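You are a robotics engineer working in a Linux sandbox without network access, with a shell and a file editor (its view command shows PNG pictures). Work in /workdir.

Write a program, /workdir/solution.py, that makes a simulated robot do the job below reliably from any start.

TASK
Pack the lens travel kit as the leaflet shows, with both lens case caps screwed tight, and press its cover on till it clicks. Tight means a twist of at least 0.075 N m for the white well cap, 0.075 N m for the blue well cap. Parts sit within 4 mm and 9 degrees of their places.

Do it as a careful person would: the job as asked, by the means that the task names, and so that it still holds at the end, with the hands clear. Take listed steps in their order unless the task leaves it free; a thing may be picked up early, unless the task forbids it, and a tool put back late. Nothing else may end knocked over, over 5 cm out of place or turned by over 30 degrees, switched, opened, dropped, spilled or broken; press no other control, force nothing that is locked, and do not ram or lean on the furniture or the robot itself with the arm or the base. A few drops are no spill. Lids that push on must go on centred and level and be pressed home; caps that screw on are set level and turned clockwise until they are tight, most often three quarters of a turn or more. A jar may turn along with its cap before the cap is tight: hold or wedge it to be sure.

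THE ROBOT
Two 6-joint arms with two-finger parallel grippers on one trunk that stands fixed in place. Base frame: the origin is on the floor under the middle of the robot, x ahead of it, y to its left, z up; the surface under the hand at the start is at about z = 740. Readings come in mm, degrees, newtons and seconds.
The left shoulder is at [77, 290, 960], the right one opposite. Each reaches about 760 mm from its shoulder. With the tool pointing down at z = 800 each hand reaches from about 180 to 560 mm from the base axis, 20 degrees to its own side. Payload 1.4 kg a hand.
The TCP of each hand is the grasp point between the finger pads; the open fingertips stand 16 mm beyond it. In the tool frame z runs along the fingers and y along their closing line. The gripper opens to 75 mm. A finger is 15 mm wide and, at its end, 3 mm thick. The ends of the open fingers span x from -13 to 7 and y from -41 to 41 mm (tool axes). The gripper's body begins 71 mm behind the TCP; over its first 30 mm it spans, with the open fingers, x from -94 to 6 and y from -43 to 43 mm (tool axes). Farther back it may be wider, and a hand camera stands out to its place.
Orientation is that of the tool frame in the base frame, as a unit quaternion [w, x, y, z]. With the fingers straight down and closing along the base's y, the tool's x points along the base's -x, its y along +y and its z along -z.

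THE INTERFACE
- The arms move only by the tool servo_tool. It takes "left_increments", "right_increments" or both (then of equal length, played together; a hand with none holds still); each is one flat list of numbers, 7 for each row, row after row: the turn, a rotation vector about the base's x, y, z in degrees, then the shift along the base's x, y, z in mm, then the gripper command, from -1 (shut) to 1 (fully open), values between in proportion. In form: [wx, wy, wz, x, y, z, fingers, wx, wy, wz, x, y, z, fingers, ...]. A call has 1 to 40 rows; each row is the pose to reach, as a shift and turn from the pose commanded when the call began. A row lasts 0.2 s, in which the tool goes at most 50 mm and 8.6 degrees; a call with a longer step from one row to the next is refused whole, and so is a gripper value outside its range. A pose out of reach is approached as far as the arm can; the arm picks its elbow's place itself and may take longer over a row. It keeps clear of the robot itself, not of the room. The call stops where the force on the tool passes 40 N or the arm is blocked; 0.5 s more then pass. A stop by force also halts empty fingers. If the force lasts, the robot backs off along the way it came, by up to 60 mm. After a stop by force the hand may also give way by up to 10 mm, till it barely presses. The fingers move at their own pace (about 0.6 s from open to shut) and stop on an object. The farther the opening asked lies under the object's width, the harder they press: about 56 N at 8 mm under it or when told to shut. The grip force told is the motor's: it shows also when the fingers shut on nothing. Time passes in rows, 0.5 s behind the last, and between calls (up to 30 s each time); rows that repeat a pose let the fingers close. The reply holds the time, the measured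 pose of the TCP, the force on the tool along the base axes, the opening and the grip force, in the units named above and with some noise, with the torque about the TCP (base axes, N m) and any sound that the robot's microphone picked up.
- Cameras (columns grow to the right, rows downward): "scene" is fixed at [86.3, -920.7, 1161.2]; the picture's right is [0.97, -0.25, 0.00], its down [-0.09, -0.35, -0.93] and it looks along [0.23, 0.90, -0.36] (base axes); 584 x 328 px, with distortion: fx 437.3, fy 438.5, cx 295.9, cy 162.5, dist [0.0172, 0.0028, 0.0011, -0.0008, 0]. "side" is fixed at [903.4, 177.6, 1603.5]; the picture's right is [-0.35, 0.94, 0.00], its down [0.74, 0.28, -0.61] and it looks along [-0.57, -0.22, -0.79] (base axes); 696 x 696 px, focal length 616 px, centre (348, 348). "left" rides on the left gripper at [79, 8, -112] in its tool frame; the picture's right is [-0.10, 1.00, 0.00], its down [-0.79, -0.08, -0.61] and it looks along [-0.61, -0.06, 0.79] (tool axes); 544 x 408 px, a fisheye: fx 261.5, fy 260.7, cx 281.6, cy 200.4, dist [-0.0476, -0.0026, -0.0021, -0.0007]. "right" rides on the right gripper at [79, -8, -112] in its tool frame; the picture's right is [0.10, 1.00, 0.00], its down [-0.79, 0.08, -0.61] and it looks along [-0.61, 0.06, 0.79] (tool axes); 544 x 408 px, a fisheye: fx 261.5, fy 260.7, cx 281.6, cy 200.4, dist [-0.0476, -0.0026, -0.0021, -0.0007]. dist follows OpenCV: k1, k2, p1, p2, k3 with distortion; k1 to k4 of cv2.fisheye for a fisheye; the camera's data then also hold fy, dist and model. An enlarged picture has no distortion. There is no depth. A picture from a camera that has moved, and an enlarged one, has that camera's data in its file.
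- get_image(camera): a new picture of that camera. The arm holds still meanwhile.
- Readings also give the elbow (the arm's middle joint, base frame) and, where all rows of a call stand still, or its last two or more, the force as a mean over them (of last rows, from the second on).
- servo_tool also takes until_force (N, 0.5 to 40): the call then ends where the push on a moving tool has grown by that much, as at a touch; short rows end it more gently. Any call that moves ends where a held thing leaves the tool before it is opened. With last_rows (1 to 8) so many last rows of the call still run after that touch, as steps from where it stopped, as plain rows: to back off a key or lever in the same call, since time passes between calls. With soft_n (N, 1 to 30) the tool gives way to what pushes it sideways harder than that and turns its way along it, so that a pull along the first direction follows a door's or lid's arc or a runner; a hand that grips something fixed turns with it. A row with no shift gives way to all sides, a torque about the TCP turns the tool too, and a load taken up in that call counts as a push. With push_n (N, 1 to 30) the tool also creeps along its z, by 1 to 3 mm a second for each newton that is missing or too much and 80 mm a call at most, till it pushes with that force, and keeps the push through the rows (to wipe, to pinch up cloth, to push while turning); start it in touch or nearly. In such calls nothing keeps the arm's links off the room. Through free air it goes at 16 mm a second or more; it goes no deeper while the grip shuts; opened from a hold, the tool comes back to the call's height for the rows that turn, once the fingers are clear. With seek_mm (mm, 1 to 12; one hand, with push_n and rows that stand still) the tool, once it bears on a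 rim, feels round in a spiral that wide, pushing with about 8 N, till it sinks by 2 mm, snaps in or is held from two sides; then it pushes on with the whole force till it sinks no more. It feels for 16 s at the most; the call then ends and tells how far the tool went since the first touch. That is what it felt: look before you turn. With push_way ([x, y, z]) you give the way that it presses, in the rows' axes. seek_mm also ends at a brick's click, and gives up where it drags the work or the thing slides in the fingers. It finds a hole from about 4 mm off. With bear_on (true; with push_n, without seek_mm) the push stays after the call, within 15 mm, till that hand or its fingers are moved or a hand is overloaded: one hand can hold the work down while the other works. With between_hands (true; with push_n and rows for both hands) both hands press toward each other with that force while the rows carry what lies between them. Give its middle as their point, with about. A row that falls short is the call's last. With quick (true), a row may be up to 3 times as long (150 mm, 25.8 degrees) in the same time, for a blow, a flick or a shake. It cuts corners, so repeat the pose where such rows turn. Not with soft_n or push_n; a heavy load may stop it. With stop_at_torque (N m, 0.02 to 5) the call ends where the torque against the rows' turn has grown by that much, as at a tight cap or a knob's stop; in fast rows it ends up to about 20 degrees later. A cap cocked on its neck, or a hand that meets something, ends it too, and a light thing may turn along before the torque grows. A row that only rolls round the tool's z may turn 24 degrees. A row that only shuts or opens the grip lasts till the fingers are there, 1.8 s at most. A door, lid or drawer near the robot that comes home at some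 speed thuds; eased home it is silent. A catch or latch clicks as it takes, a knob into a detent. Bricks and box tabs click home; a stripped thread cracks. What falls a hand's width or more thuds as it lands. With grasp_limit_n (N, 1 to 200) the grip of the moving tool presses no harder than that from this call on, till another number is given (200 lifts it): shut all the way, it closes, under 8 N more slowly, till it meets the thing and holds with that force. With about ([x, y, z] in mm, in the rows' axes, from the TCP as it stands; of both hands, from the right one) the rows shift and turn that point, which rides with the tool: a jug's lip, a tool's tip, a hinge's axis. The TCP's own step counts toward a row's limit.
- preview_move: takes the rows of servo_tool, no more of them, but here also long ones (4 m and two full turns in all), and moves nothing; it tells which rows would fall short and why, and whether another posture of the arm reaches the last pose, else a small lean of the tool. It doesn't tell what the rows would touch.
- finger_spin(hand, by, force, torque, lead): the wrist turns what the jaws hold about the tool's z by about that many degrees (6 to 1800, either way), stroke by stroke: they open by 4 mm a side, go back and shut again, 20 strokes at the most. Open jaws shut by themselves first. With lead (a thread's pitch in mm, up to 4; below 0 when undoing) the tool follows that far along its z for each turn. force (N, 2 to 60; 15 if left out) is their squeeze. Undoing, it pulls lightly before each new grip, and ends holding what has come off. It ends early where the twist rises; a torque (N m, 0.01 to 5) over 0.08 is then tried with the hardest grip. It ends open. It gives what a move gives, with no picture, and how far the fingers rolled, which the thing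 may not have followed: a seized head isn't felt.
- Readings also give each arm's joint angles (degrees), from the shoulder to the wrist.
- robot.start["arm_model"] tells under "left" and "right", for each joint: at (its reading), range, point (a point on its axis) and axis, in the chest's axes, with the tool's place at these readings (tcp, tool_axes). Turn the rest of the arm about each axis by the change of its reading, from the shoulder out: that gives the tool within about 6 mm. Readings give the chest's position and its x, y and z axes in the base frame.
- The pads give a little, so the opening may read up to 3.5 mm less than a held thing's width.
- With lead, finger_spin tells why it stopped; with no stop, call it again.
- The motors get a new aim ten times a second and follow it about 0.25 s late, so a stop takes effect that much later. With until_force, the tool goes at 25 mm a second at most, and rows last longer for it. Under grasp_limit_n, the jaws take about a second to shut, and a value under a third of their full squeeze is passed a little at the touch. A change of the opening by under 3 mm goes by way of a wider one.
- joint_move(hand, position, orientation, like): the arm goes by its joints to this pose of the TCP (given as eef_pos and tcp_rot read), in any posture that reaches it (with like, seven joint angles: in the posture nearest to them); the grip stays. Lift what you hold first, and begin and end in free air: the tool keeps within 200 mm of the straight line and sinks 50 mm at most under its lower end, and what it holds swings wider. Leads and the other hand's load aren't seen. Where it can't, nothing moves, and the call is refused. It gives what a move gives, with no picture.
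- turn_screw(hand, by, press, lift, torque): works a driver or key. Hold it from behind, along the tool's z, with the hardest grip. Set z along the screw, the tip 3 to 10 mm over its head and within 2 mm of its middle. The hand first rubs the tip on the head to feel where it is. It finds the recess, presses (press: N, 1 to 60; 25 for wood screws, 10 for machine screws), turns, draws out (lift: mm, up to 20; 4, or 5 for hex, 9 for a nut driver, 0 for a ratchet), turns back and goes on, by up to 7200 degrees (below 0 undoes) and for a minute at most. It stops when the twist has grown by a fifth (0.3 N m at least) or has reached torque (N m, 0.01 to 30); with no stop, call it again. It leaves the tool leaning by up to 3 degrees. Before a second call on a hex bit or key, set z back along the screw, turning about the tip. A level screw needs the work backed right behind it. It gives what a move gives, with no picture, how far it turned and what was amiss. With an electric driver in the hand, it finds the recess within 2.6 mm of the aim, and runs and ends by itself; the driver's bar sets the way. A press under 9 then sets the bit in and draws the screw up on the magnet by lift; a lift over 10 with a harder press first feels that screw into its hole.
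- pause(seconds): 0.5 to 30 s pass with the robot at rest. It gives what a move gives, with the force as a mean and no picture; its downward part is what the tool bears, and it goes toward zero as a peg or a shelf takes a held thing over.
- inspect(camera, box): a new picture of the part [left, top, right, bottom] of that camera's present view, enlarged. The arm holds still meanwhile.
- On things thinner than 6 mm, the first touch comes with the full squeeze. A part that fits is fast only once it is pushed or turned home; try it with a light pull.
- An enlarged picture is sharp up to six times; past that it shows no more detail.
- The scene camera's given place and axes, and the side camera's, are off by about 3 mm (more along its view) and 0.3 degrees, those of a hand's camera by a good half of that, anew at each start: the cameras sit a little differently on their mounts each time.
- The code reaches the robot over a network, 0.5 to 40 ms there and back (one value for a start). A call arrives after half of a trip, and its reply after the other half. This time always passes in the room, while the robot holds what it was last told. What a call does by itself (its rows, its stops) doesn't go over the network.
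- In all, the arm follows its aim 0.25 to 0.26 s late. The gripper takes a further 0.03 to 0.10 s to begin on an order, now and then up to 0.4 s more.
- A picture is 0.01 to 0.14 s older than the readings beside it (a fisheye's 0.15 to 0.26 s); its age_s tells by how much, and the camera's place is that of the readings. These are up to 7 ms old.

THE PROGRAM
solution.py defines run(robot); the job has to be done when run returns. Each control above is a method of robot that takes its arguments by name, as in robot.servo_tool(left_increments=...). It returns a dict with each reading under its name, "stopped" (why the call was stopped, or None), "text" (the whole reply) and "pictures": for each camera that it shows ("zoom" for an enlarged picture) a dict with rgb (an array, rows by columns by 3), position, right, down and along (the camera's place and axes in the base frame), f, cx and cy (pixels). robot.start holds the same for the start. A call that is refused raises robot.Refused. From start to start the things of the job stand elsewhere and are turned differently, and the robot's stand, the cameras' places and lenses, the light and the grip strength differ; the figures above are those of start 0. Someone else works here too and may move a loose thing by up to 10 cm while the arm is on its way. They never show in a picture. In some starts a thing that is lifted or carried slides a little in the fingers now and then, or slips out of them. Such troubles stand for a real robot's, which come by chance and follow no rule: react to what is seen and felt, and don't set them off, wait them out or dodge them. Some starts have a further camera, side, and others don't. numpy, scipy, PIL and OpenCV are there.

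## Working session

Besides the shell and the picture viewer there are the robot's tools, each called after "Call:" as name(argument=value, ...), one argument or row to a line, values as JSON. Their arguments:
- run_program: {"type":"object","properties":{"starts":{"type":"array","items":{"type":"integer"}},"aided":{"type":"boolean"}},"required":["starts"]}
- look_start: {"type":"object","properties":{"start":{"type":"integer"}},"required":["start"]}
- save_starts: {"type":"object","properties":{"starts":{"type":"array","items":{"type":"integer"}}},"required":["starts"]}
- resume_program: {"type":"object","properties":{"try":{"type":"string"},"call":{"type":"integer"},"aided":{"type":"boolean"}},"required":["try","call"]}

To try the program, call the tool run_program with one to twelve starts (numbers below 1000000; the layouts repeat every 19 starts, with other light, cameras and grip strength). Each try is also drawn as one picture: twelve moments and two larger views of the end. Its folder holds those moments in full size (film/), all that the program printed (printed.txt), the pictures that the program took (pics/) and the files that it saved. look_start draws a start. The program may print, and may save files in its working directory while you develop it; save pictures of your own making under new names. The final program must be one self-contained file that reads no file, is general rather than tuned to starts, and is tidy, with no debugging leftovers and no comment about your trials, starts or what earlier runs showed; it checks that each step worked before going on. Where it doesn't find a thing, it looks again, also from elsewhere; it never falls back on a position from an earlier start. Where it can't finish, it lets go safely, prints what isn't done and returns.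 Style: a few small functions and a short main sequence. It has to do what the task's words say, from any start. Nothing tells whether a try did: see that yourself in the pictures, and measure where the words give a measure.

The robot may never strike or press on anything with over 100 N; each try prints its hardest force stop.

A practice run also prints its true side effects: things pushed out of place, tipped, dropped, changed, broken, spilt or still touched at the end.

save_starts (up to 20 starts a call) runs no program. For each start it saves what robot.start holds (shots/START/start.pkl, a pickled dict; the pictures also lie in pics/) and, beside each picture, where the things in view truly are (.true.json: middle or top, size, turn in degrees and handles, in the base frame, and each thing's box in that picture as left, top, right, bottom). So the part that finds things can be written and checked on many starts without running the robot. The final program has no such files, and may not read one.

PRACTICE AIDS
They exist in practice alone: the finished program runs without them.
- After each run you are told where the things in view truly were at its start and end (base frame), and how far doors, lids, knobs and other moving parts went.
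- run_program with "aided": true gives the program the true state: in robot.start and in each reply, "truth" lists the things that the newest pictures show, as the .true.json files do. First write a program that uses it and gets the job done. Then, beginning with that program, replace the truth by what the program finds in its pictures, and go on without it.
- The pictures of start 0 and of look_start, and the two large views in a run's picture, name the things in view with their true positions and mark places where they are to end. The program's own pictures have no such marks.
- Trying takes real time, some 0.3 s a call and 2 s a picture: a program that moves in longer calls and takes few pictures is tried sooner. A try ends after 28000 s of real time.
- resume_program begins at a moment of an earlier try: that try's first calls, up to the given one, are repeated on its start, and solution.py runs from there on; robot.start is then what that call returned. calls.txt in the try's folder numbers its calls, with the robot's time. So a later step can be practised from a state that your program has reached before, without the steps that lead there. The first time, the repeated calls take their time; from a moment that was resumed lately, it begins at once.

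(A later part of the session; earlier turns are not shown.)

```bash
cd /workdir && cat src/p3_vision.py src/p4_hand.py
```

```text
# ---------------------------------------------------------------- seeing

class View:
    """An undistorted picture from a hand's camera, with the arm's readings at that time."""

    def __init__(self, hand, picture):
        self.hand, self.q, self.play, self.gap = hand, hand.q, hand.play, hand.gap
        self.raw, self.f = picture['rgb'], picture['f']
        self.centre = np.array([picture['cx'], picture['cy']]) - 0.5
        self.refresh()

    def refresh(self):
        """Takes over the hand's newest calibration and white balance."""
        self.tool = self.hand.pose_at(self.q, self.play)
        self.pose = self.tool @ self.hand.camera
        self.rgb = cv2.GaussianBlur(np.float32(self.raw / self.hand.white), (0, 0), 0.8)
        self.hide([])

    def project(self, points):
        c = apply(inv(self.pose), points)
        return np.float32(np.clip(c[..., :2] / np.maximum(c[..., 2:], 1), -9, 9) * self.f + self.centre)

    def rays(self, pixels):
        flat = (pixels - self.centre) / self.f
        return flat @ self.pose[:3, :2].T + self.pose[:3, 2]

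    def draw(self, image, points, value):
        cv2.fillConvexPoly(image, np.int32(cv2.convexHull(self.project(points)) * 8), value, shift=3)

    def hide(self, solids):
        """Marks where the fingers and these solids may be in the way."""
        self.free = np.ones(self.rgb.shape[:2], np.uint8)
        for points in [apply(self.tool, s) for s in finger_solids(self.gap)] + solids:
            if apply(inv(self.pose), points)[:, 2].min() > 5:
                self.draw(self.free, points, 0)
        self.free = cv2.erode(self.free, None, iterations=1 + int(self.f / 150), borderValue=0)


def sample(image, pixels, mode=cv2.INTER_LINEAR):
    flat = np.float32(pixels).reshape(len(pixels), -1, 2)
    values = cv2.remap(image, flat, None, mode, borderMode=cv2.BORDER_REPLICATE)
    return values.reshape(pixels.shape[:-1] + image.shape[2:])


def likeness(rgb, paint):
    """How well colours match a paint, from 0 to 1, and how much of its hue they hold."""
    hue, saturation, value = cv2.split(cv2.cvtColor(rgb, cv2.COLOR_RGB2HSV))
    off = abs((hue - HUES[paint] + 180) % 360 - 180)
    chroma = saturation * value
    return ramp(off, 22, 11) * ramp(saturation, 0.17, 0.33) * ramp(chroma, 0.02, 0.05), chroma * ramp(off, 50, 0)


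def outline(view, solids, T):
    """Points of the thing at pose T where one paint visibly ends, their normals in the picture, and that paint."""
    labels = np.zeros(view.free.shape, np.uint8)
    points, normals, owners = [], [], []
    for corners, paint in solids:
        view.draw(labels, apply(T, corners), PAINTS.index(paint))
        pixels = view.project(apply(T, corners))
        hull = cv2.convexHull(pixels, returnPoints=False)[:, 0]
        loop = np.r_[hull, hull[0]]
        sides = np.diff(pixels[loop], axis=0)
        run = np.r_[0, np.cumsum(norm(sides) + 1e-6)]
        count = int(np.clip(run[-1] / 3, 8, 120))
        along = (np.arange(count) + 0.5) * run[-1] / count
        points.append(np.array([np.interp(along, run, c) for c in corners[loop].T]).T)
        normals.append(unit(sides[np.searchsorted(run, along) - 1, ::-1]) * [1, -1])
        owners.append(np.full(count, PAINTS.index(paint)))
    points, normals, owners = map(np.concatenate, (points, normals, owners))
    pixels = view.project(apply(T, points))
    inner, outer = (sample(labels, pixels + d * normals, cv2.INTER_NEAREST) for d in (-1.2, 2))
    keep = (inner == owners) & (outer != inner) & (owners * sample(view.free, pixels, cv2.INTER_NEAREST) > 0)
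    normals[outer > inner] *= -1
    return points[keep], normals[keep], np.maximum(inner, outer)[keep]


def edge_strength(view, pixels, normals, step, paint):
    """How strongly the paint ends at these pixels, going along the normals."""
    def colour(d):
        return sample(view.rgb, pixels + d * normals)
    if paint not in HUES:
        rise = colour(step).min(-1) - colour(-step).min(-1)
        return {'dark': rise, 'white': -rise, 'clear': abs(rise)}[paint]
    drop = likeness(colour(-step), paint)[1] - likeness(colour(step), paint)[1]
    return drop * likeness(colour(-step - 1.5), paint)[0] * (1 - likeness(colour(step + 3), paint)[0])


def trace(view, solids, T, reach):
    """Finds the edges within reach of the outline. Each gives a plane through the camera that its point lies on.

    Returns rows of: the point, the plane's normal and offset, a pixel's size there, and whether there is an edge.
    """
    points, normals, paints = outline(view, solids, T)
    rows = [np.zeros((0, 9))]
    for paint in set(paints):
        X, n = points[paints == paint], normals[paints == paint]
        pixels = view.project(apply(T, X))
        size = np.maximum(apply(inv(view.pose) @ T, X)[:, 2], 30) / view.f
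        half = np.maximum(reach / size, 2.5)[:, None, None]
        line = np.linspace(-1, 1, 25)
        strength = edge_strength(view, pixels[:, None] + half * line[:, None] * n[:, None], n[:, None],
                                 np.maximum(half / 12, 0.9), PAINTS[paint])
        best = np.clip((strength * (1 - 0.4 * line ** 2)).argmax(1), 1, 23)
        a, b, c = (strength[np.arange(len(X)), best + k] for k in (-1, 0, 1))
        peak = line[best] + np.clip((c - a) / np.maximum(4 * b - 2 * a - 2 * c, 1e-9), -1, 1) / 12
        edge = pixels + (peak * half.ravel())[:, None] * n
        plane = unit(np.cross(view.rays(edge), view.rays(edge + n[:, ::-1] * [1, -1])))
        found = b > max(0.012, (0.12 if PAINTS[paint] in HUES else 0.25) * np.percentile(b, 80))
        rows.append(np.c_[X, plane, plane @ view.pose[:3, 3], size, found])
    return np.vstack(rows)


Fit = collections.namedtuple('Fit', 'pose support count covariance')


def fit(views, solids, guess, spread, reach=5):
    """Moves a thing from its guessed pose till its outline lies on the pictures' edges.

    spread tells how well the guess is known: the turns about the thing's own axes, then the shifts along them.
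    """
    T, bias, axes = guess, 0, block_diag(guess[:3, :3], guess[:3, :3], 1)
    prior = axes / np.r_[spread, 0.25] ** 2 @ axes.T
    for span in np.geomspace(reach, 0.7, 7):
        rows = np.vstack([trace(view, solids, T, span) for view in views])
        X, plane, offset, size = np.split(rows[rows[:, 8] > 0, :8], [3, 6, 7], axis=1)
        if len(X) < 12:
            return Fit(guess, 0, 0, np.eye(6) * 1e4)
        noise = np.hypot(0.3 * size[:, 0], 0.06)
        for _ in range(4):
            P = apply(T, X)
            miss = offset[:, 0] - bias - (P * plane).sum(1)
            scale = noise * max(1, 2 * np.median(abs(miss) / noise))
            weight = min(1, 30 * len(views) / len(X)) / (scale + miss ** 2 / scale / 2) ** 2
            J = np.c_[np.radians(np.cross(P - T[:3, 3], plane)), plane, np.ones(len(X))]
            H = J.T * weight @ J + prior
            step = np.linalg.solve(H, J.T @ (weight * miss) + prior @ np.r_[change(T, guess), -bias])
            T, bias = changed(T, step[:6]), bias + step[6]
    count = int((abs(miss) < 3 * noise + 0.2).sum())
    return Fit(T, count / len(rows), count, np.linalg.inv(H)[:6, :6])


def match_kit(view, guess, reach, yaws, scales=(1,)):
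    """The best match, and its score, of the kit's print within reach of the guess."""
    def grid(margin):
        x, y = np.meshgrid(np.arange(-101 - margin, 102 + margin, 2), np.arange(-71 - margin, 72 + margin, 2))
        return np.dstack([x, y, 0 * x])

    def detail(image):
        return cv2.GaussianBlur(image, (0, 0), 1.2) - cv2.GaussianBlur(image, (0, 0), 5)

    pattern = np.ones((72, 102), np.float32)
    for corners, _ in KIT_PRINT:
        cv2.fillConvexPoly(pattern, cv2.convexHull(np.int32((corners[:, :2] + [101, 71]) * 4)), 0, shift=3)
    pattern, grey, field, matches = detail(pattern), view.rgb.min(-1), grid(reach), []
    for yaw, scale in itertools.product(yaws, scales):
        T = shift(*(scale - 1) * (guess - view.pose)[:3, 3]) @ guess @ turn(z=yaw)
        scores = cv2.matchTemplate(detail(sample(grey, view.project(apply(T, field)))), pattern, cv2.TM_CCOEFF_NORMED)
        _, score, _, (i, j) = cv2.minMaxLoc(scores)
        matches.append(Find(score, T @ shift(2 * i - reach, 2 * j - reach)))
    return surest(matches)


def paint_share(view, part, T):
    """The share of the part's painted faces, at pose T, that show that paint. A white cap has to show its letter."""
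    if part.paint == 'white':
        letter, rim = (sample(view.rgb, view.project(apply(T, lathe(*((r, 11) for r in radii)))))
                       for radii in ((1, 2.5, 4, 5.5), (10.5, 12.5)))
        white = np.median(rim.max(1))
        return ramp(letter.max(1).min() / white, 0.93, 0.8) * ramp(np.mean(rim.min(1) > 0.75 * white), 0.7, 1)
    mask = np.zeros_like(view.free)
    for corners, paint in part.showing:
        view.draw(mask, apply(T, corners), int(paint == part.paint))
    colours = view.rgb[cv2.erode(mask, None) & view.free > 0]
    return likeness(colours[None], part.paint)[0].mean() if len(colours) else 0


def ground_share(views, part, T):
    """The share of the ground about a part at pose T that is grey, or dark where it has to be a rack."""
    ring = apply(T, lathe((part.size[0] / 2 + 10, 12 * part.racked)))
    colours = np.vstack([sample(view.rgb, view.project(ring)) for view in views])
    light = colours.max(1)
    return np.mean((np.ptp(colours, axis=1) < 0.04 + 0.12 * light) & (light < (0.55 if part.racked else 9)))


def paint_spots(views, paint, height, middle, reach):
    """The places at this height, within reach of middle, where the pictures agree on a small patch of a paint."""
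    x, y = np.meshgrid(*(np.arange(m - r, m + r, 2.5) for m, r in zip(middle, reach)))
    field, votes, voters = np.dstack([x, y, 0 * x + height]), 0, 0.3
    for view in views:
        pixels = view.project(field)
        if paint in HUES:
            seen = sample(likeness(view.rgb, paint)[0], pixels)
            patch = cv2.GaussianBlur(seen, (0, 0), 2) - cv2.GaussianBlur(seen, (0, 0), 12)
        else:
            seen = cv2.medianBlur(sample(np.log(view.rgb.min(-1) + 0.02), pixels), 5)
            patch = cv2.morphologyEx(seen, cv2.MORPH_TOPHAT, np.ones((17, 17)))
            patch = cv2.GaussianBlur(ramp(patch, 0.05, 0.25), (0, 0), 3)
            patch -= cv2.GaussianBlur(patch, (0, 0), 8)
        weight = sample(view.free, pixels, cv2.INTER_NEAREST) * ramp(norm(field - view.pose[:3, 3]), 650, 300)
        votes, voters = votes + weight * patch, voters + weight
    score = votes / voters
    peaks = (score == cv2.dilate(score, np.ones((11, 11)))) & (score > 0.07)
    return field[peaks][np.argsort(-score[peaks])]


def views_of(views, point, count=4):
    """The nearest of the pictures that show this point."""
    showing = [view for view in views if sample(view.free, view.project([point]), cv2.INTER_NEAREST)[0]]
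    return sorted(showing, key=lambda view: norm(view.pose[:3, 3] - point))[:count]


Find = collections.namedtuple('Find', 'score pose')


def surest(finds):
    return max(finds, key=lambda find: find.score)


def stand(views, part, guess, reach=6):
    """Fits a part that rests on the table, a tray or a rack near the guess."""
    seen = fit(views, part.showing, guess, [0.3, 0.3, 0.01 if part.turns is ROUND else 15, reach, reach, 2], reach)
    return Find(seen.support, seen.pose)


def rate(views, part, T):
    """How well each picture by itself bears out the part's outline, paint and ground at about pose T."""
    fits = [fit([view], part.showing, T, [0.3, 0.3, 1, 1, 1, 0.5], 3) for view in views]
    support = sum(seen.count for seen in fits) / (10 + sum(seen.count / max(seen.support, 0.1) for seen in fits))
    paint = ramp(np.mean([paint_share(view, part, T) for view in views]), 0.05, 0.25 if part.racked else 0.55)
    return Find(support * paint * ramp(ground_share(views, part, T), 0.15, 0.4), T)


def search(views, part, middle=(515, -30), reach=(350, 600)):
    """All the places where these pictures show such a part, the surest first."""
    level = TRAY + 2 if part.racked else (TABLE + TRAY) / 2
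    yaws = (-90,) if part.turns is ROUND or part.racked else range(0, 360 // len(part.turns), 20)
    length, width, _ = np.ptp([corners for corners, paint in part.solids if paint == part.paint][0], axis=0)
    slides = [x for x in range(-21, 22, 7) if abs(x) < (length - width) / 2 + 2]
    finds = []
    for spot in paint_spots(views, part.paint, level + part.core[2], middle, reach)[:14]:
        near = views_of(views, spot)
        guesses = [shift(*spot) @ turn(z=yaw) @ shift(*[x, 0, 0] - part.core) for yaw in yaws for x in slides]
        guesses.sort(key=lambda T: -sum(trace(view, part.showing, T, 4)[:, 8].sum() for view in near))
        best = surest(stand(near, part, T) for T in guesses[:4])
        if best.score > 0.2:
            finds.append(rate(near, part, stand(near, part, best.pose).pose))
    return sorted(finds, key=lambda find: -find.score)


# ---------------------------------------------------------------- moving

CRUISE = 905


class Hand:
    """One arm with its gripper and camera. Its poses are true ones, as far as the arm's errors are known."""

    def __init__(self, robot, side):
        self.robot, self.side, self.sign = robot, side, 1 if side == 'left' else -1
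        self.base = np.array([60.0, 300 * self.sign, 960])
        self.errors, self.drift, self.white = ERROR_MEAN, np.eye(4), np.full(3, 170.0)
        self.q, self.play, self.heard = np.zeros(6), 0, ''
        self.note(robot.start)
        self.command, self.opening = self.reading, 75
        self.lens = robot.start['pictures'][side]
        self.mount, self.mount_error = inv(self.reading) @ camera_pose(self.lens), np.eye(4)

    def note(self, reply):
        w, x, y, z = reply[self.side + '_tcp_rot']
        self.reading = pose(Rotation.from_quat([x, y, z, w]).as_matrix(), reply[self.side + '_eef_pos'])
        q = joints(self.base, self.reading)
        self.play = np.clip(self.play + (q[0] - self.q[0]) / 0.15, -1, 1)
        self.q, self.gap, self.reply, self.still = q, reply[self.side + '_finger_gap'], reply, False
        self.heard += reply.get('heard') or ''

    def pose_at(self, q, play):
        return self.drift @ true_pose(self.base, q, play, self.errors)

    @property
    def pose(self):
        return self.pose_at(self.q, self.play)

    @property
    def camera(self):
        return self.mount_error @ self.mount

    def reading_for(self, T):
        reading = T
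        for _ in range(3):
            q = joints(self.base, reading)
            reading = T @ inv(self.pose_at(q, self.play)) @ forward(self.base, q)
        return reading

    def pushing(self, T, force):
        """The command under which the soft joints make the tool, held up at pose T, push with this force."""
        reading = self.reading_for(T)
        q = joints(self.base, reading)
        levers = np.array([(forward(self.base, q + d) - forward(self.base, q))[:3, 3] for d in np.eye(6)])
        torques = np.degrees(levers @ force) / 1000
        return forward(self.base, np.clip(q + np.degrees(torques / STIFFNESS), JOINT_LOW, JOINT_HIGH))

    def leeway(self, T):
        """By how many degrees the joints stay within their limits at pose T."""
        q = joints(self.base, T)
        if -8 < leeway(q) < 30:
            q = joints(self.base, self.reading_for(T))
        return min(leeway(q), INWARD_SWING + self.sign * q[0])

    def eased(self, T):
        """T, with the tool leaning outwards as far as the arm needs to reach it."""
        swing = math.radians(joints(self.base, T)[0])
        leaning = (changed(T, [a * math.sin(swing), -a * math.cos(swing), 0, 0, 0, 0]) for a in range(0, 80, 2))
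        return next((U for U in leaning if self.leeway(U) > 0), T)

    def send(self, commands, **options):
        """Plays these commanded poses; tells why the arm stopped, if it did."""
        for i in range(0, len(commands), 40):
            rows = [[*change(self.command, T), self.opening / 37.5 - 1] for T in commands[i:i + 40]]
            self.note(self.robot.servo_tool(**{self.side + '_increments': np.ravel(rows).tolist()}, **options))
            if self.reply['stopped'] or 'out of reach' in self.reply['text']:
                self.command = self.reading
                return self.reply['stopped'] or 'out of reach'
            self.command = commands[i:i + 40][-1]
        return None

    def path(self, commands, step):
        """Rows that lead straight through these commanded poses, as far as the arm's reach and its wrist allow."""
        rows = []
        for A, B in zip([self.command] + commands, commands):
            qa, qb = joints(self.base, A), joints(self.base, B)
            d = abs(qb - qa)
            turning = np.hypot(d[0] + d[5], abs((qb - qa)[1:4].sum()) + d[4])
            count = math.ceil(max(norm(change(A, B)[3:]) / step, turning / 8.3, 1e-6))
            for t in np.arange(1, count + 1) / count:
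                T = pose(forward(self.base, qa + t * (qb - qa))[:3, :3], (A + t * (B - A))[:3, 3])
                drawn_in = (shift(*d * unit(self.base[:2] - T[:2, 3])) @ T for d in range(0, 100, 2))
                rows.append(next((U for U in drawn_in if leeway(joints(self.base, U)) > -0.5), T))
        return rows

    def play_out(self, *commands, step):
        why = self.send(self.path(list(commands), step))
        if why:
            raise Trouble(f'the {self.side} arm was stopped: {why}')

    def move(self, *poses, step=35):
        self.play_out(*(self.reading_for(self.eased(T)) for T in poses), step=step)

    def rest(self):
        """Waits till the arm has stopped swinging."""
        for _ in range(5):
            if not self.still:
                before = self.reading
                self.note(self.robot.pause(seconds=0.5))
                self.still = norm((self.reading - before)[:3, 3]) < 1.2

    def fly(self, T, height=CRUISE):
        """Goes up and across, to above T. Where it comes to rest tells the robot's own command, which stops shift."""
        self.drift = np.eye(4)
        for _ in range(3):
            self.move(*(shift(z=max(0, height - end[2, 3])) @ end for end in (self.pose, T)), step=40)
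            self.rest()
            off = change(self.command, self.reading)
            print('     flown', off)  #D
            if norm(off[:3]) < 2.5 and norm(off[3:]) < 9:
                self.command = changed(self.command, off * np.repeat([0.4, 0.15], 3))
                return
            self.command = self.reading

    def settle(self, T):
        """Comes down to T and makes up for the joints' friction."""
        aim = shift(z=-2.5) @ T
        for _ in range(4):
            self.move(aim, aim, step=10)
            miss = (T - self.pose)[:3, 3]
            print('     settle', miss)  #D
            if norm(miss) < 1.9:
                return
            if norm(miss) > 7:
                raise Trouble(f'something is in the way of the {self.side} hand')
            aim = shift(*0.6 * miss) @ aim

    def grip(self, opening):
        self.opening = min(opening, 75)
        self.send([self.command] * 2)

    def look(self, points=None):
        """A picture of the room about these points, or a wide one."""
        self.rest()
        box = [110, 40, 454, 70]
        if points is not None:
            c = apply(inv(self.pose @ self.camera), points).reshape(-1, 3)
            flat = np.clip(c[:, :2] / np.maximum(c[:, 2:], 1), -1.6, 1.6)
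            middle, half = (flat.min(0) + flat.max(0)) / 2, np.clip(np.ptp(flat, axis=0).max() / 2, 0.18, 1.1)
            (left, top), (right, bottom) = fisheye(self.lens, middle + [[-half, 0], [half, 0]])
            row, left = int(np.clip((top + bottom) / 2, 10, 398)), int(np.clip(left, 0, 500))
            box = [left, row - 10, int(np.clip(right, left + 40, 544)), row + 10]
        picture = self.robot.inspect(camera=self.side, box=box)['pictures']['zoom']
        self.reading = camera_pose(picture) @ inv(self.mount)
        self.q = joints(self.base, self.reading)
        return View(self, picture)

    def sight_fingers(self, views):
        """Learns how the camera sits on the gripper, from pictures that show the open fingers."""
        for view in views:
            view.pose = self.mount
            view.free[:] = 0
            view.free[:int(view.project([6, 0, -22])[1])] = 1
        fingers = [(solid, 'dark') for solid in finger_solids(75)]
        self.mount_error = inv(fit(views, fingers, np.eye(4), [0.01, 0.01, 0.01, 1.5, 1.5, 2]).pose)


def camera_pose(picture):
    axes = np.array([picture['right'], picture['down'], picture['along']]).T
    return pose(Rotation.from_matrix(axes).as_matrix(), picture['position'])


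def fisheye(lens, flat):
    """The pixels that a fisheye lens gives to points on the plane at unit depth."""
    angle = np.arctan(norm(flat))[:, None]
    bent = angle * (1 + angle ** [2, 4, 6, 8] @ np.array(lens['dist']))[:, None]
    return unit(flat) * bent * [lens['f'], lens['fy']] + [lens['cx'], lens['cy']]


class Kit:
    """The kit's base. Each sight of it tells where it is and refines the arms' errors, by a Kalman filter."""

    def __init__(self, hands, T):
        self.hands = hands
        self.state = np.r_[ERROR_MEAN, ERROR_MEAN, T[:2, 3], heading(T)]
        self.covariance = np.diag(np.r_[ERROR_SPREAD, ERROR_SPREAD, 50, 50, 20] ** 2)

    @staticmethod
    def pose_of(state):
        return shift(state[-3], state[-2], PLATE) @ turn(z=state[-1])

    @property
    def pose(self):
        return self.pose_of(self.state)

    def sight(self, view, guess):
        """Tells whether this picture shows the kit near the guess; if so, its camera's pose is set right by it."""
        seen = fit([view], KIT_BASE, guess, [3, 3, 3, 20, 20, 20], reach=3)
        if seen.support < 0.7:
            guess = match_kit(view, guess, 40, range(-9, 10, 3), (0.94, 1, 1.06)).pose
            seen = max(seen, fit([view], KIT_BASE, guess, [5, 5, 5, 30, 30, 30]), key=lambda f: f.count)
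        print('     kit', view.hand.side, '%.2f' % seen.support, seen.count, change(self.pose, seen.pose))  #D
        if seen.support < 0.6 or seen.count < 90:
            return False
        self.update(view, seen)
        view.pose = self.pose @ inv(seen.pose) @ view.pose
        return True

    def whiteness(self, view):
        """The colour of the white top in a picture that has sighted the kit."""
        spots = apply(self.pose, [[x, y, 0] for x in (-98, -54, -5, 70, 98) for y in (-26, -6, 28, 68)])
        return np.percentile(sample(view.raw, view.project(spots)), 70, axis=0)

    def update(self, view, seen):
        hand, in_tool = view.hand, inv(view.tool) @ seen.pose
        first = 23 * self.hands.index(hand)

        def miss(state):
            return change(self.pose_of(state), true_pose(hand.base, view.q, view.play, state[first:first + 23]) @ in_tool)

        now = miss(self.state)
        H = np.zeros((6, len(self.state)))
        for i in [*range(first, first + 23), -3, -2, -1]:
            H[:, i] = (now - miss(self.state + 0.01 * np.eye(len(self.state))[i])) / 0.01
        noise = seen.covariance + np.diag(np.repeat([0.08, 0.4], 3) ** 2 + (0.02 * now) ** 2)
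        if now @ np.linalg.solve(H @ self.covariance @ H.T + noise, now) > 25:
            self.covariance[-3:, -3:] += np.diag(now[[3, 4, 2]] ** 2 + 1) * 10
        gain = self.covariance @ H.T @ np.linalg.inv(H @ self.covariance @ H.T + noise)
        self.state, self.covariance = self.state + gain @ now, self.covariance - gain @ H @ self.covariance
        for hand, errors in zip(self.hands, self.state[:46].reshape(2, 23)):
            hand.errors = errors
```

```bash
cd /workdir && cat src/p5_bench.py src/p6_plan.py
```

```text
# ---------------------------------------------------------------- the bench

# Places to look from: x, y, z, and the tool's roll, outward lean and turn.
STATIONS = {'right': [(450, -50, 950, 10, 28, 20), (450, -250, 950, 0, 25, -10), (560, -380, 950, 0, 38, 10),
                      (450, -480, 950, -10, 25, 40), (270, -480, 950, 0, 0, -20), (270, -280, 950, 0, 5, 25),
                      (290, -70, 950, 0, 0, -20)],
            'left': [(420, 80, 950, -10, 25, -20), (520, 260, 950, 0, 30, 10), (440, 400, 950, 10, 20, -35),
                     (300, 400, 950, 0, 0, -20), (290, 140, 950, 0, 0, 25)]}
FIRST_STATIONS = [(420, -20, 950, 10, 25, 20), (350, 0, 960, 0, 15, 0), (450, 0, 970, 0, 35, 0)]
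KIT_STATIONS = [(-90, 60, 900, 0, 0, -40), (-20, 20, 900, -12, 30, -80), (-30, 0, 885, 12, 20, 30),
                (-40, 20, 885, 0, 10, 85)]
SIDESTEPS = [(0, 0, 0, 0, 0, 0), (-30, -50, -30, 0, 0, 30), (50, 30, -20, 0, 5, -30)]


def station(hand, x, y, z, roll, outward, spin):
    return shift(x, y, z) @ turn(z=bearing([x, y, z] - hand.base)) @ turn(roll, -outward) @ turn(z=spin) @ DOWN


class Bench:
    """The two hands, and what they have seen on the table."""

    def __init__(self, robot):
        self.hands = [Hand(robot, 'right'), Hand(robot, 'left')]
        self.parts, self.spares = leaflet_parts(), spare_parts()
        self.kit, self.tray, self.working, self.rounds = None, None, self.hands[1], 0

    def parking(self, hand):
        """Where an idle hand waits: aside, with its camera overlooking the kit."""
        x, y = self.kit.pose[:2, 3] if self.kit else (430, 30)
        place = np.array([300, y + 330 * hand.sign, 970])
        spin = np.clip(bearing([x, y, 0] - place) - bearing(place - hand.base), -75, 75)
        return station(hand, *place, 0, 0, spin) @ turn(y=-52)

    def use(self, hand):
        """Makes room for a hand."""
        idle, self.working = self.working, hand
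        if idle is not hand:
            idle.fly(self.parking(idle))

    def visit(self, hand, stations):
        self.use(hand)
        for place in stations:
            hand.fly(station(hand, *place), 885)
            yield hand.look()

    def find_kit(self):
        for view in self.visit(self.hands[0], FIRST_STATIONS):
            score, T = match_kit(view, shift(430, 30, PLATE), 200, range(0, 360, 5))
            if score > 0.4:
                self.kit = Kit(self.hands, T)
                return
        raise Trouble("the kit's base is not in sight")

    def calibrate(self, hand):
        """Learns the errors of an arm and its camera by looking at the kit from several sides."""
        x, y = self.kit.pose[:2, 3]
        stations = [(x + dx, y + dy * hand.sign, *rest) for dx, dy, *rest in KIT_STATIONS]
        corners = apply(self.kit.pose, KIT_CORNERS)
        wide, close = zip(*((view, hand.look(corners)) for view in self.visit(hand, stations)))
        hand.sight_fingers(wide)
        for view in close:
            view.refresh()
            if self.kit.sight(view, self.kit.pose):
                hand.white = self.kit.whiteness(view)

    def look_round(self):
        """Looks over the table, each time from other places. Each loose part gets the surest place that is vacant."""
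        sidestep, finds = SIDESTEPS[self.rounds % len(SIDESTEPS)], {}
        self.rounds += 1
        hands = self.working, self.other_hand(self.working)
        views = [view for hand in hands for view in self.visit(hand, np.add(STATIONS[hand.side], sidestep))]
        earlier = {part: part.pose for part in self.parts + self.spares if not part.packed}
        for part in earlier:
            part.pose, part.showing = None, sunk(part.solids, 12 * part.racked)
        for part in sorted(earlier, key=lambda part: -part.size.max()):
            if part.name not in finds:
                finds[part.name] = search(views, part)
                print('  find', part.name, *['%.2f %s' % (s, T[:3, 3].round()) for s, T in finds[part.name][:6] if s > 0.2])  #D
            places = [T for score, T in finds[part.name] if score > 0.4]
            places += [T for other, T in earlier.items() if other.name == part.name and T is not None]
            part.pose = next((T for T in places if self.vacant(part, T)), None)
        self.find_tray(views)

    def find_tray(self, views):
        """Fits the rim of the tray under the tool rack; the mirror and the tube in that rack tell about where it is."""
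        mirror, tube = (part for part in self.parts if part.solids is MIRROR or part.solids is TUBE)
        if all(part.pose is not None and not part.packed for part in (mirror, tube)):
            along = bearing((mirror.pose - tube.pose)[:, 3]) - 90
            self.tray = shift(*tube.pose[:2, 3], TABLE) @ turn(z=along) @ shift(-40, 13)
        if self.tray is not None:
            near = views_of(views, self.tray[:3, 3], 6)
            seen = fit(near, TRAY_RIM, self.tray, [0.01, 0.01, 3, 10, 10, 0.01], 10)
            print('  find tray %.2f' % seen.support, change(self.tray, seen.pose))  #D
            self.tray = seen.pose if seen.support > 0.4 else self.tray

    def find(self, part):
        for _ in SIDESTEPS:
            if part.pose is None:
                self.look_round()
        if part.pose is None:
            raise Trouble(f'the {part.name} is not in sight')

    def survey(self):
        """Finds the kit, the arms' errors and the parts."""
        self.find_kit()
        for hand in self.hands:
            self.calibrate(hand)
        for part in self.parts:
            self.find(part)

    def others(self, part):
        return [other for other in self.parts + self.spares if other is not part and other.pose is not None]

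    def vacant(self, part, T):
        taken = [(other.pose, other.size + 30 * (part.racked and other.racked)) for other in self.others(part)]
        taken.append((self.kit.pose, KIT_SIZE))
        return all(np.any(abs(apply(inv(U) @ T, part.core)[:2]) > size[:2] / 2 + 4) for U, size in taken)

    def other_hand(self, hand):
        return self.hands[hand is self.hands[0]]

    def look_at(self, hand, part, T, screens=()):
        """A close picture of a part at about pose T."""
        corners = apply(T, np.vstack([corners for corners, _ in part.solids]))
        view = hand.look(corners[:, None] + block((20, 20, -10), (20, 20, 10)))
        nearer = [other for other in self.others(part)
                  if norm((other.pose - view.pose)[:2, 3]) < norm((T - view.pose)[:2, 3]) and other.solids is not CASE]
        view.hide([hull for other in nearer for hull in other.hulls(other.pose)] + list(screens))
        return view

    def sight_kit(self, hand, screens=(), guess=None):
        """Looks at the kit and sets the hand's pose right by it; tells whether it was in sight."""
        guess = self.kit.pose if guess is None else guess
        packed = [part for part in self.parts if part.packed]
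        view = hand.look(apply(guess, KIT_CORNERS))
        view.hide([hull for part in packed for hull in part.hulls(guess @ part.seat)] + list(screens))
        if not self.kit.sight(view, guess):
            return False
        hand.drift = view.pose @ inv(hand.pose @ hand.camera) @ hand.drift
        for part in packed:
            part.pose = self.kit.pose @ part.seat
        return True

    def follow_kit(self, hand, screens=()):
        """Makes sure of the kit's place. If it is gone from there, each hand looks for it round about."""
        if self.sight_kit(hand, screens):
            return
        for watcher in (hand, self.other_hand(hand)):
            guess = match_kit(watcher.look(), self.kit.pose, 130, range(-60, 65, 5)).pose
            if self.sight_kit(watcher, screens, guess) or self.sight_kit(watcher, screens):
                return
        raise Trouble("the kit's base is not in sight")

    def obstacles(self, part):
        """The other parts, the tray's rim and rack, the leaflet that leans behind it, the kit and the table."""
        x, y = self.tray[:2, 3]
        walls = [(4, 238, 10, -157.5, 0), (4, 238, 10, 157.5, 0), (318, 4, 10, 0, -117.5), (318, 4, 10, 0, 117.5),
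                 (40, 220, 18, 40, 0)]
        hulls = [hull for other in self.others(part) for hull in other.hulls(other.pose)]
        hulls += [apply(self.tray, block((w, d, h), x=dx, y=dy)) for w, d, h, dx, dy in walls]
        hulls.append(np.array([[x + dx, y + dy, TABLE + h] for dy in (88, 560) for dx, h in ((165, 0), (340, 280))]))
        return hulls + [apply(self.kit.pose, block((*KIT_SIZE[:2], -3))), block((4000, 4000, TABLE - 2))]


# ---------------------------------------------------------------- choosing a grip

Grip = collections.namedtuple('Grip', 'hand tool width')
Plan = collections.namedtuple('Plan', 'cost grip stopover')
TILTS = range(-30, 80, 5)


def tool_on_part(hold, azimuth, tilt):
    """The tool's pose on a part: its pads on an upright line, the lowest fingertip corner at the hold's height."""
    bite = 6 if tilt < 70 else 2
    height = hold.tips + bite * math.cos(math.radians(tilt)) + 6.5 * abs(math.sin(math.radians(tilt)))
    return shift(hold.x, 0, height) @ turn(z=azimuth) @ turn(y=-tilt) @ DOWN @ shift(0.5, 0, bite - 16)


def turned(costs, angle):
    """The costs of the grips if the part stands turned by this angle."""
    return np.roll(costs, -angle // ROUND.step, axis=-1)


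class Planner:
    """Weighs the grips on one part by how well the arms reach them and how clear they stay of other things."""

    def __init__(self, bench, part):
        self.bench, self.part = bench, part
        around = np.r_[np.arange(0, 360, 7.5) + heading(bench.kit.pose), np.arange(0, 360, 90) + heading(bench.tray)]
        self.ways = np.array([[math.cos(a) * math.cos(b), math.sin(a) * math.cos(b), math.sin(b)]
                              for a in np.radians(around) for b in np.radians([0, 10, 20, 32, 45, 60, 75, 90])])
        self.extents = np.array([(hull @ self.ways.T).max(0) for hull in bench.obstacles(part)])
        self.idle = {hand: bench.parking(bench.other_hand(hand)) for hand in bench.hands}

    def clearances(self, hulls):
        """How far these solids stay from each obstacle, if they come from above."""
        nearest = (np.array(hulls) @ self.ways.T).min(1)
        return (nearest[:, None] - self.extents).max(2).min(0)

    def cost(self, hand, T, width, slack=5):
        room = hand.leeway(T)
        if room < 0 or hand.leeway(shift(z=25) @ T) < 0:
            return np.inf
        clear = self.clearances(apply(T, finger_solids(width, slack) + GRIPPER))
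        apart = norm((T - self.idle[hand])[:2, 3])
        return 4 * math.exp(-room / 6) + 10 * np.exp(-clear / 2.5).sum() + 10 * math.exp((130 - apart) / 15)

    def costs(self, T, slack, turns=(0,)):
        """The cost of each grip, by hand, hold, tilt and azimuth, on the part at pose T in any of these turns."""
        table = np.full((2, len(self.part.holds), len(TILTS), len(ROUND)), np.inf)
        for index in np.ndindex(table.shape):
            hold = self.part.holds[index[1]]
            if any((ROUND[index[3]] - angle) % 360 in hold.bearings for angle in turns):
                hand, tool, width = self.grip(index)
                table[index] = self.cost(hand, T @ tool, width, slack) + (TILTS[index[2]] / 35) ** 2 + hold.risk
        return table

    def grip(self, index):
        hold = self.part.holds[index[1]]
        return Grip(self.bench.hands[index[0]], tool_on_part(hold, ROUND[index[3]], TILTS[index[2]]), hold.width)

    def cheapest(self, costs):
        return self.grip(np.unravel_index(costs.argmin(), costs.shape))

    def picks(self):
        return self.costs(self.part.pose, 12)

    def places(self):
        costs = self.costs(self.bench.kit.pose @ self.part.seat, 5)
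        return np.min([turned(costs, angle) for angle in self.part.turns], axis=0)

    def stopovers(self):
        """Free places on the tray where the part can be set down and gripped anew."""
        room = lathe((norm(self.part.size[:2]) / 2, 0))
        spots = [self.bench.tray @ shift(x, y, TRAY - TABLE) for x in (-105, -35, 110) for y in (-65, 0, 65)]
        return [T for T in spots if not self.part.racked and self.clearances([apply(T, room)]).min() > 2]

    def plan(self):
        """The best grip that takes the part to its seat, or first to a stopover if that is much easier."""
        picks, places = self.picks(), self.places()
        plans = [Plan((picks + places).min(), self.cheapest(picks + places), None)]
        for spot in self.stopovers() if plans[0].cost > picks.min() + places.min() + 10 else []:
            costs = self.costs(spot, 12, ROUND)
            for angle in ROUND:
                there, on = picks + turned(costs, angle), turned(costs, angle) + places
                plans.append(Plan(there.min() + on.min() + 10, self.cheapest(there), spot @ turn(z=angle)))
        return min(plans, key=lambda plan: plan.cost)

    def best_seat(self, grip, held):
        """The seat, in the turn that the hand best brings the held part to."""
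        return min((self.part.seat @ turn(z=angle) for angle in self.part.turns),
                   key=lambda seat: self.cost(grip.hand, self.bench.kit.pose @ seat @ inv(held), grip.width))

    def opening(self, width, T):
        """The jaws' opening, at tool pose T, that leaves the most room to both the part and its neighbours."""
        def crowding(slack):
            clear = self.clearances(apply(T, finger_solids(width, slack)))
            return np.exp(-np.r_[clear, slack / 2] / 2.5).sum()
        return width + min(range(6, 20, 2), key=crowding)


def share_out(bench, alike):
    """Of parts that are alike, gives each seat the one that is best brought there."""
    planners = [Planner(bench, part) for part in alike]
    picks, places = [(planner.picks(), planner.part.pose) for planner in planners], [p.places() for p in planners]
    best = min(itertools.permutations(picks),
               key=lambda order: sum(min((pick + place).min(), 1e3) for (pick, _), place in zip(order, places)))
    for part, (_, T) in zip(alike, best):
        part.pose = T
```

```bash
cd /workdir && cat src/p7_skills.py src/p8_main.py; cat dev.py rec.py
```

```text
# ---------------------------------------------------------------- handling a part

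TIGHT = 0.18  # N m; well over what the caps need, as the torque is only reckoned from the motors
CAP_PRESS = 10  # N; keeps the lens case wedged in its pocket


class Errand:
    """The way of one part, from where it stands to its seat. held is its pose in the tool's frame."""

    def __init__(self, bench, part):
        self.bench, self.part, self.planner = bench, part, Planner(bench, part)
        self.hand = self.held = None

    @property
    def seat(self):
        return self.bench.kit.pose @ self.part.seat

    def close_on(self, width):
        self.hand.grip(0)
        print('     gap', self.hand.gap, self.hand.reply[self.hand.side + '_grasp_force'])  #D
        if not 0.8 * width - 2 < self.hand.gap < width + 1.5:
            self.hand.grip(self.hand.gap + 8)
            raise Trouble('the fingers missed it')

    def pick(self, grip):
        """Takes the part after a close look."""
        bench, part, hand, views = self.bench, self.part, grip.hand, []
        self.hand = hand
        bench.use(hand)
        hand.opening = self.planner.opening(grip.width, part.pose @ grip.tool)
        T, part.pose = part.pose, None
        for approach in (hand.fly, hand.move):
            approach(shift(z=42) @ T @ grip.tool)
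            views.append(bench.look_at(hand, part, T))
            old = T  #D
            score, T = stand(views, part, T, 8)
            print('     pre %.2f %.2f' % (score, paint_share(views[-1], part, T)), change(old, T), 'z %.1f' % T[2, 3])  #D
            if score < 0.4:
                raise Trouble('it is not where it was')
        hand.move(shift(z=22) @ T @ grip.tool)
        hand.settle(T @ grip.tool)
        self.close_on(grip.width)
        x, _, z = (inv(hand.pose) @ T @ grip.tool)[:3, 3]
        self.held, part.showing = shift(x, 0, z) @ inv(grip.tool), part.solids
        hand.move(shift(z=25) @ hand.pose, step=8)

    def measure(self, guess, spread, both=True):
        """Fits the part against the kit. The guess is a function, since the kit and the hand are set right first."""
        bench, hand, other = self.bench, self.hand, self.bench.other_hand(self.hand)
        solids = [apply(guess(), corners) for corners, _ in self.part.showing]
        gripper = list(apply(hand.pose, finger_solids(hand.gap) + GRIPPER))
        bench.follow_kit(hand, solids)
        views = [bench.look_at(hand, self.part, guess())]
        if both and bench.sight_kit(other, solids + gripper):
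            views.append(bench.look_at(other, self.part, guess(), gripper))
        seen = max((fit(views, self.part.showing, guess(), spread, reach) for reach in (3, 9)), key=lambda f: f.count)
        print('     seen %.2f' % seen.support, [len(trace(v, self.part.showing, seen.pose, 1)) for v in views], change(guess(), seen.pose))  #D
        return seen

    def sight_held(self, both=True):
        """Looks how the part sits in the fingers. It can slide and swivel along the pads, but not across them."""
        across = self.held[1, :3] ** 2
        swivel = 3 if self.part.solids is CASE or self.part.solids is WIPES and across.max() < 0.99 else 0.1
        spread = np.r_[0.3 + 3 * across[:2], swivel, (2.5 if both else 1) / (1 + 3 * across ** 4)]
        seen = self.measure(lambda: self.hand.pose @ self.held, spread, both)
        if self.hand.gap < 2 or seen.support < 0.3:
            raise Trouble('it is no longer held as it should be')
        self.held = inv(self.hand.pose) @ seen.pose

    def sunk_below(self, T):
        return (T - self.hand.pose @ self.held)[2, 3]

    def peck(self, aim):
        """Lowers the part onto its seat's mouth.

        A snug part comes down leaning and a little short, so that its lowest edge drops in. It is then pushed on
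        against the far wall and set upright.
        """
        def tool(way, depth, leaning, short):
            tilt = np.degrees(np.cross([0, 0, 1], 1.4 * leaning * way / self.part.size))
            return aim @ shift(*-short * way) @ shift(z=-depth) @ turn(*tilt) @ inv(self.held)

        ways = [np.r_[self.part.snug * signs, 0] for signs in itertools.product((-1, 1), repeat=2)]
        way = min(ways, key=lambda way: self.planner.cost(self.hand, tool(way, 0, 1, 0), self.hand.gap, 0))
        stages = [(-8, 1, 2.3, 0), (7, 1, 2.3, 0), (8, 1, 0, 3), (8, 1, 0, 3), (12, 0, 0, 1.5), (14, 0, 0, 0)]
        self.hand.play_out(*(self.hand.pushing(tool(way, *stage), push * aim[:3, :3] @ unit(way))
                             for *stage, push in stages), step=3.5)
        print('     peck', way[:2], (inv(self.seat) @ aim)[:2, 3], change(np.eye(4), inv(self.seat) @ self.hand.pose @ self.held))  #D

    def insert(self):
        """Carries the part over its seat, measures it there and feels for the mouth in a widening spiral."""
        hand = self.hand
        depth = -self.part.seat[2, 3] if self.part.seat[2, 3] < 0 else 9
        for _ in range(3):
            before = self.seat
            hand.fly(self.seat @ inv(self.held), 945 if self.part.solids is HANDLE else CRUISE)
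            self.sight_held(both=False)
            if norm((self.seat - before)[:3, 3]) < 10:
                break
        hand.move(*(shift(z=depth + z) @ self.seat @ inv(self.held) for z in (60, 25, 8)), step=20)
        for tries in range(15):
            if tries % 3 == 0:
                self.sight_held()
            mouth = shift(z=depth) @ self.seat
            self.peck(shift(*apply(turn(z=137 * tries), [0.8 * math.sqrt(tries * (tries % 3 > 0)), 0, 0])) @ mouth)
            if self.sunk_below(mouth) > np.clip(depth / 2, 4, 7):
                hand.move(shift(z=-8) @ self.seat @ inv(self.held), step=4)
                print('     home', change(np.eye(4), inv(self.seat) @ hand.pose @ self.held))  #D
                if self.sunk_below(self.seat) > -4.5:
                    return
            hand.move(shift(z=12) @ mouth @ inv(self.held), step=7)
        raise Trouble('it would not go in')

    def let_go(self):
        hand = self.hand
        hand.send(hand.path([shift(z=-3) @ hand.reading], 10))
        hand.grip(self.planner.opening(hand.gap + 1, hand.pose))
        hand.move(shift(z=40) @ hand.pose, step=10)

    def regrip(self):
        """Grips the cap anew, where a hand has the longest stroke ahead of it."""
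        bench, planner = self.bench, self.planner
        self.let_go()
        bench.follow_kit(self.hand, self.part.hulls(self.seat))
        costs = planner.costs(self.seat, 8)[:, :1]
        strokes = np.cumprod([turned(costs, -angle) < 15 for angle in range(0, 195, 15)], axis=0).sum(0)
        costs[bench.hands.index(self.hand)] -= 3
        self.hand, tool, width = planner.cheapest(costs - 2 * strokes + (np.array(TILTS)[:, None] / 18) ** 2)
        height = 0 if self.hand is bench.working else CRUISE
        bench.use(self.hand)
        self.hand.opening, self.held = planner.opening(width, self.seat @ tool), inv(tool)
        self.hand.fly(shift(z=30) @ self.seat @ tool, height)
        bench.follow_kit(self.hand, self.part.hulls(self.seat))
        self.hand.settle(self.seat @ tool)
        self.close_on(width)

    def twist(self):
        """Presses the cap down and turns it clockwise; tells how far, and whether it met the set torque."""
        hand, start = self.hand, self.hand.pose
        arc = (self.seat @ turn(z=-angle) @ inv(self.seat) @ start for angle in np.arange(0, 200, 2.5))
        arc = itertools.takewhile(lambda T: self.planner.cost(hand, shift(z=3) @ T, hand.gap, 0) < 25, arc)
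        commands = [hand.pushing(T, [0, 0, -CAP_PRESS]) for T in arc]
        hand.play_out(*commands[:1], step=8)
        why = hand.send(commands, stop_at_torque=TIGHT)
        return (20 - heading(hand.pose @ inv(start))) % 360 - 20, 'torque' in (why or '')

    def screw_tight(self):
        """Turns the cap, stroke by stroke, till a fresh grip meets the set torque at once."""
        total = 0
        for _ in range(10):
            self.regrip()
            angle, tight = self.twist()
            total += angle
            print('     twist', self.hand.side, 'tilt %.0f turn %.0f' % (180 - lean(self.hand.pose), angle), tight, self.hand.gap, (inv(self.seat) @ self.hand.pose @ self.held)[:3, 3])  #D
            if tight and angle < 15:
                if total < 180:
                    raise Trouble('it jammed on its neck')
                return
        raise Trouble('it did not get tight')

    def press_home(self):
        """Presses on the cover, harder each time, till it has clicked."""
        hand, T = self.hand, self.hand.pose
        for force in (12, 18, 25):
            hand.send(hand.path([hand.pushing(T, [0, 0, -force])] * 2, 6))
            if 'snap' in hand.heard or 'click' in hand.heard:
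                return
        raise Trouble('it did not click')

    def check_seated(self):
        """Looks whether the part sits in its place; if not, it is noted where it stands instead."""
        part = self.part
        part.showing = sunk(part.solids, -part.seat[2, 3])
        seen = self.measure(lambda: self.seat, [2, 2, 0.5, 1, 1, 3])
        off = change(self.seat, seen.pose)
        part.pose = seen.pose if seen.support > 0.3 else None
        part.packed = part.pose is not None and norm(off[:3]) < 8 and norm(off[3:]) < 4
        if not part.packed:
            raise Trouble('it does not sit in its place')

    def set_down(self, T):
        self.hand.fly(T @ inv(self.held))
        self.hand.move(*(shift(z=z) @ T @ inv(self.held) for z in (20, -5)), step=8)
        self.let_go()
        self.part.pose = T

    def run(self):
        """Takes the part to its seat and makes it fast there, or takes it to a stopover."""
        part = self.part
        cost, grip, stopover = self.planner.plan()
        print('==', part.name, REC.n, grip.hand.side, 'cost %.1f width %d tilt %.0f z %.0f' % (cost, grip.width, 180 - lean(grip.tool), grip.tool[2, 3]), part.pose[:3, 3], 'HOP' * (stopover is not None))  #D
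        if cost > 1000:
            part.pose = None
            raise Trouble('no hand gets at it')
        self.pick(grip)
        if stopover is not None:
            return self.set_down(stopover)
        part.seat, self.hand.heard = self.planner.best_seat(grip, self.held), ''
        self.insert()
        if part.name.endswith('cap'):
            self.screw_tight()
        elif part.solids is HANDLE:
            self.press_home()
        self.let_go()
        self.check_seated()


def back_off(hand):
    """Lowers what the hand may hold till it rests, lets go and rises."""
    if hand.opening == 0 and hand.gap > 2:
        for _ in range(25):
            if hand.send(hand.path([shift(z=-8) @ hand.command], 8)) or (hand.reading - hand.command)[2, 3] > 6:
                break
    hand.grip(max(hand.opening, hand.gap + 8))
    hand.send(hand.path([hand.reading_for(hand.eased(shift(z=60) @ hand.pose))], 10))


def pack(bench, part):
    for _ in range(5):
        bench.find(part)
        alike = [other for other in bench.others(None) if other.name == part.name and not other.packed]
        if len(alike) > 1:
            share_out(bench, alike)
        try:
            Errand(bench, part).run()
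        except Trouble as trouble:
            print(f'The {part.name}: {trouble}.')
            print('TROUBLE', REC.n)  #D
            back_off(bench.working)
        if part.packed:
            return
    raise Trouble(f'the {part.name} could not be packed')


def run(robot):
    bench = Bench(robot)
    try:
        bench.survey()
        for part in bench.parts:
            pack(bench, part)
        bench.use(None)
        print('The kit is packed and its cover has clicked on.')
    except (Trouble, robot.Refused) as trouble:
        back_off(bench.working)
        print(f'Stopped: {trouble}. Not done:', ', '.join(part.name for part in bench.parts if not part.packed))


_pack=pack
def pack(bench,part):
    if bench.rounds>4: raise Trouble('too many rounds')
    try: _pack(bench,part)
    except Trouble as e: print('GIVEUP',e)


import pickle, traceback, time
np.set_printoptions(precision=2,suppress=True,linewidth=170)
class Rec:
    def __init__(s,robot):
        s.r=robot; s.start=robot.start; s.Refused=robot.Refused; s.n=0; s.files=0; s.log=[('start',{},s.pack(robot.start))]
    def pack(s,r):
        return {a:({c:{d:(cv2.imencode('.png',e)[1] if d=='rgb' else e) for d,e in p.items()} for c,p in b.items()} if a=='pictures' else b) for a,b in r.items()}
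    def flush(s):
        pickle.dump(s.log,open('log%02d.pkl'%s.files,'wb')); s.files+=1; s.log=[]
    def __getattr__(s,name):
        def call(**k):
            r=getattr(s.r,name)(**k); s.n+=1
            s.log.append((name,k,s.pack(r)))
            if len(s.log)>=100: s.flush()
            extra=[l for l in r['text'].split('\n') if not l.startswith(('time','left_','right_','chest','left joints allow','right joints allow'))]
            if extra and name not in('inspect','get_image'): print('   TEXT',s.n,name,extra)
            return r
        return call
_run=run
def run(robot):
    global REC
    REC=robot=Rec(robot);t0=time.time();err=''
    try: _run(robot)
    except Exception: err=traceback.format_exc()[-700:]
    robot.flush()
    print(err+'\n'*3000+'calls %d real %.0f cpu %.0f'%(robot.n,time.time()-t0,time.process_time()),err[-80:])
```

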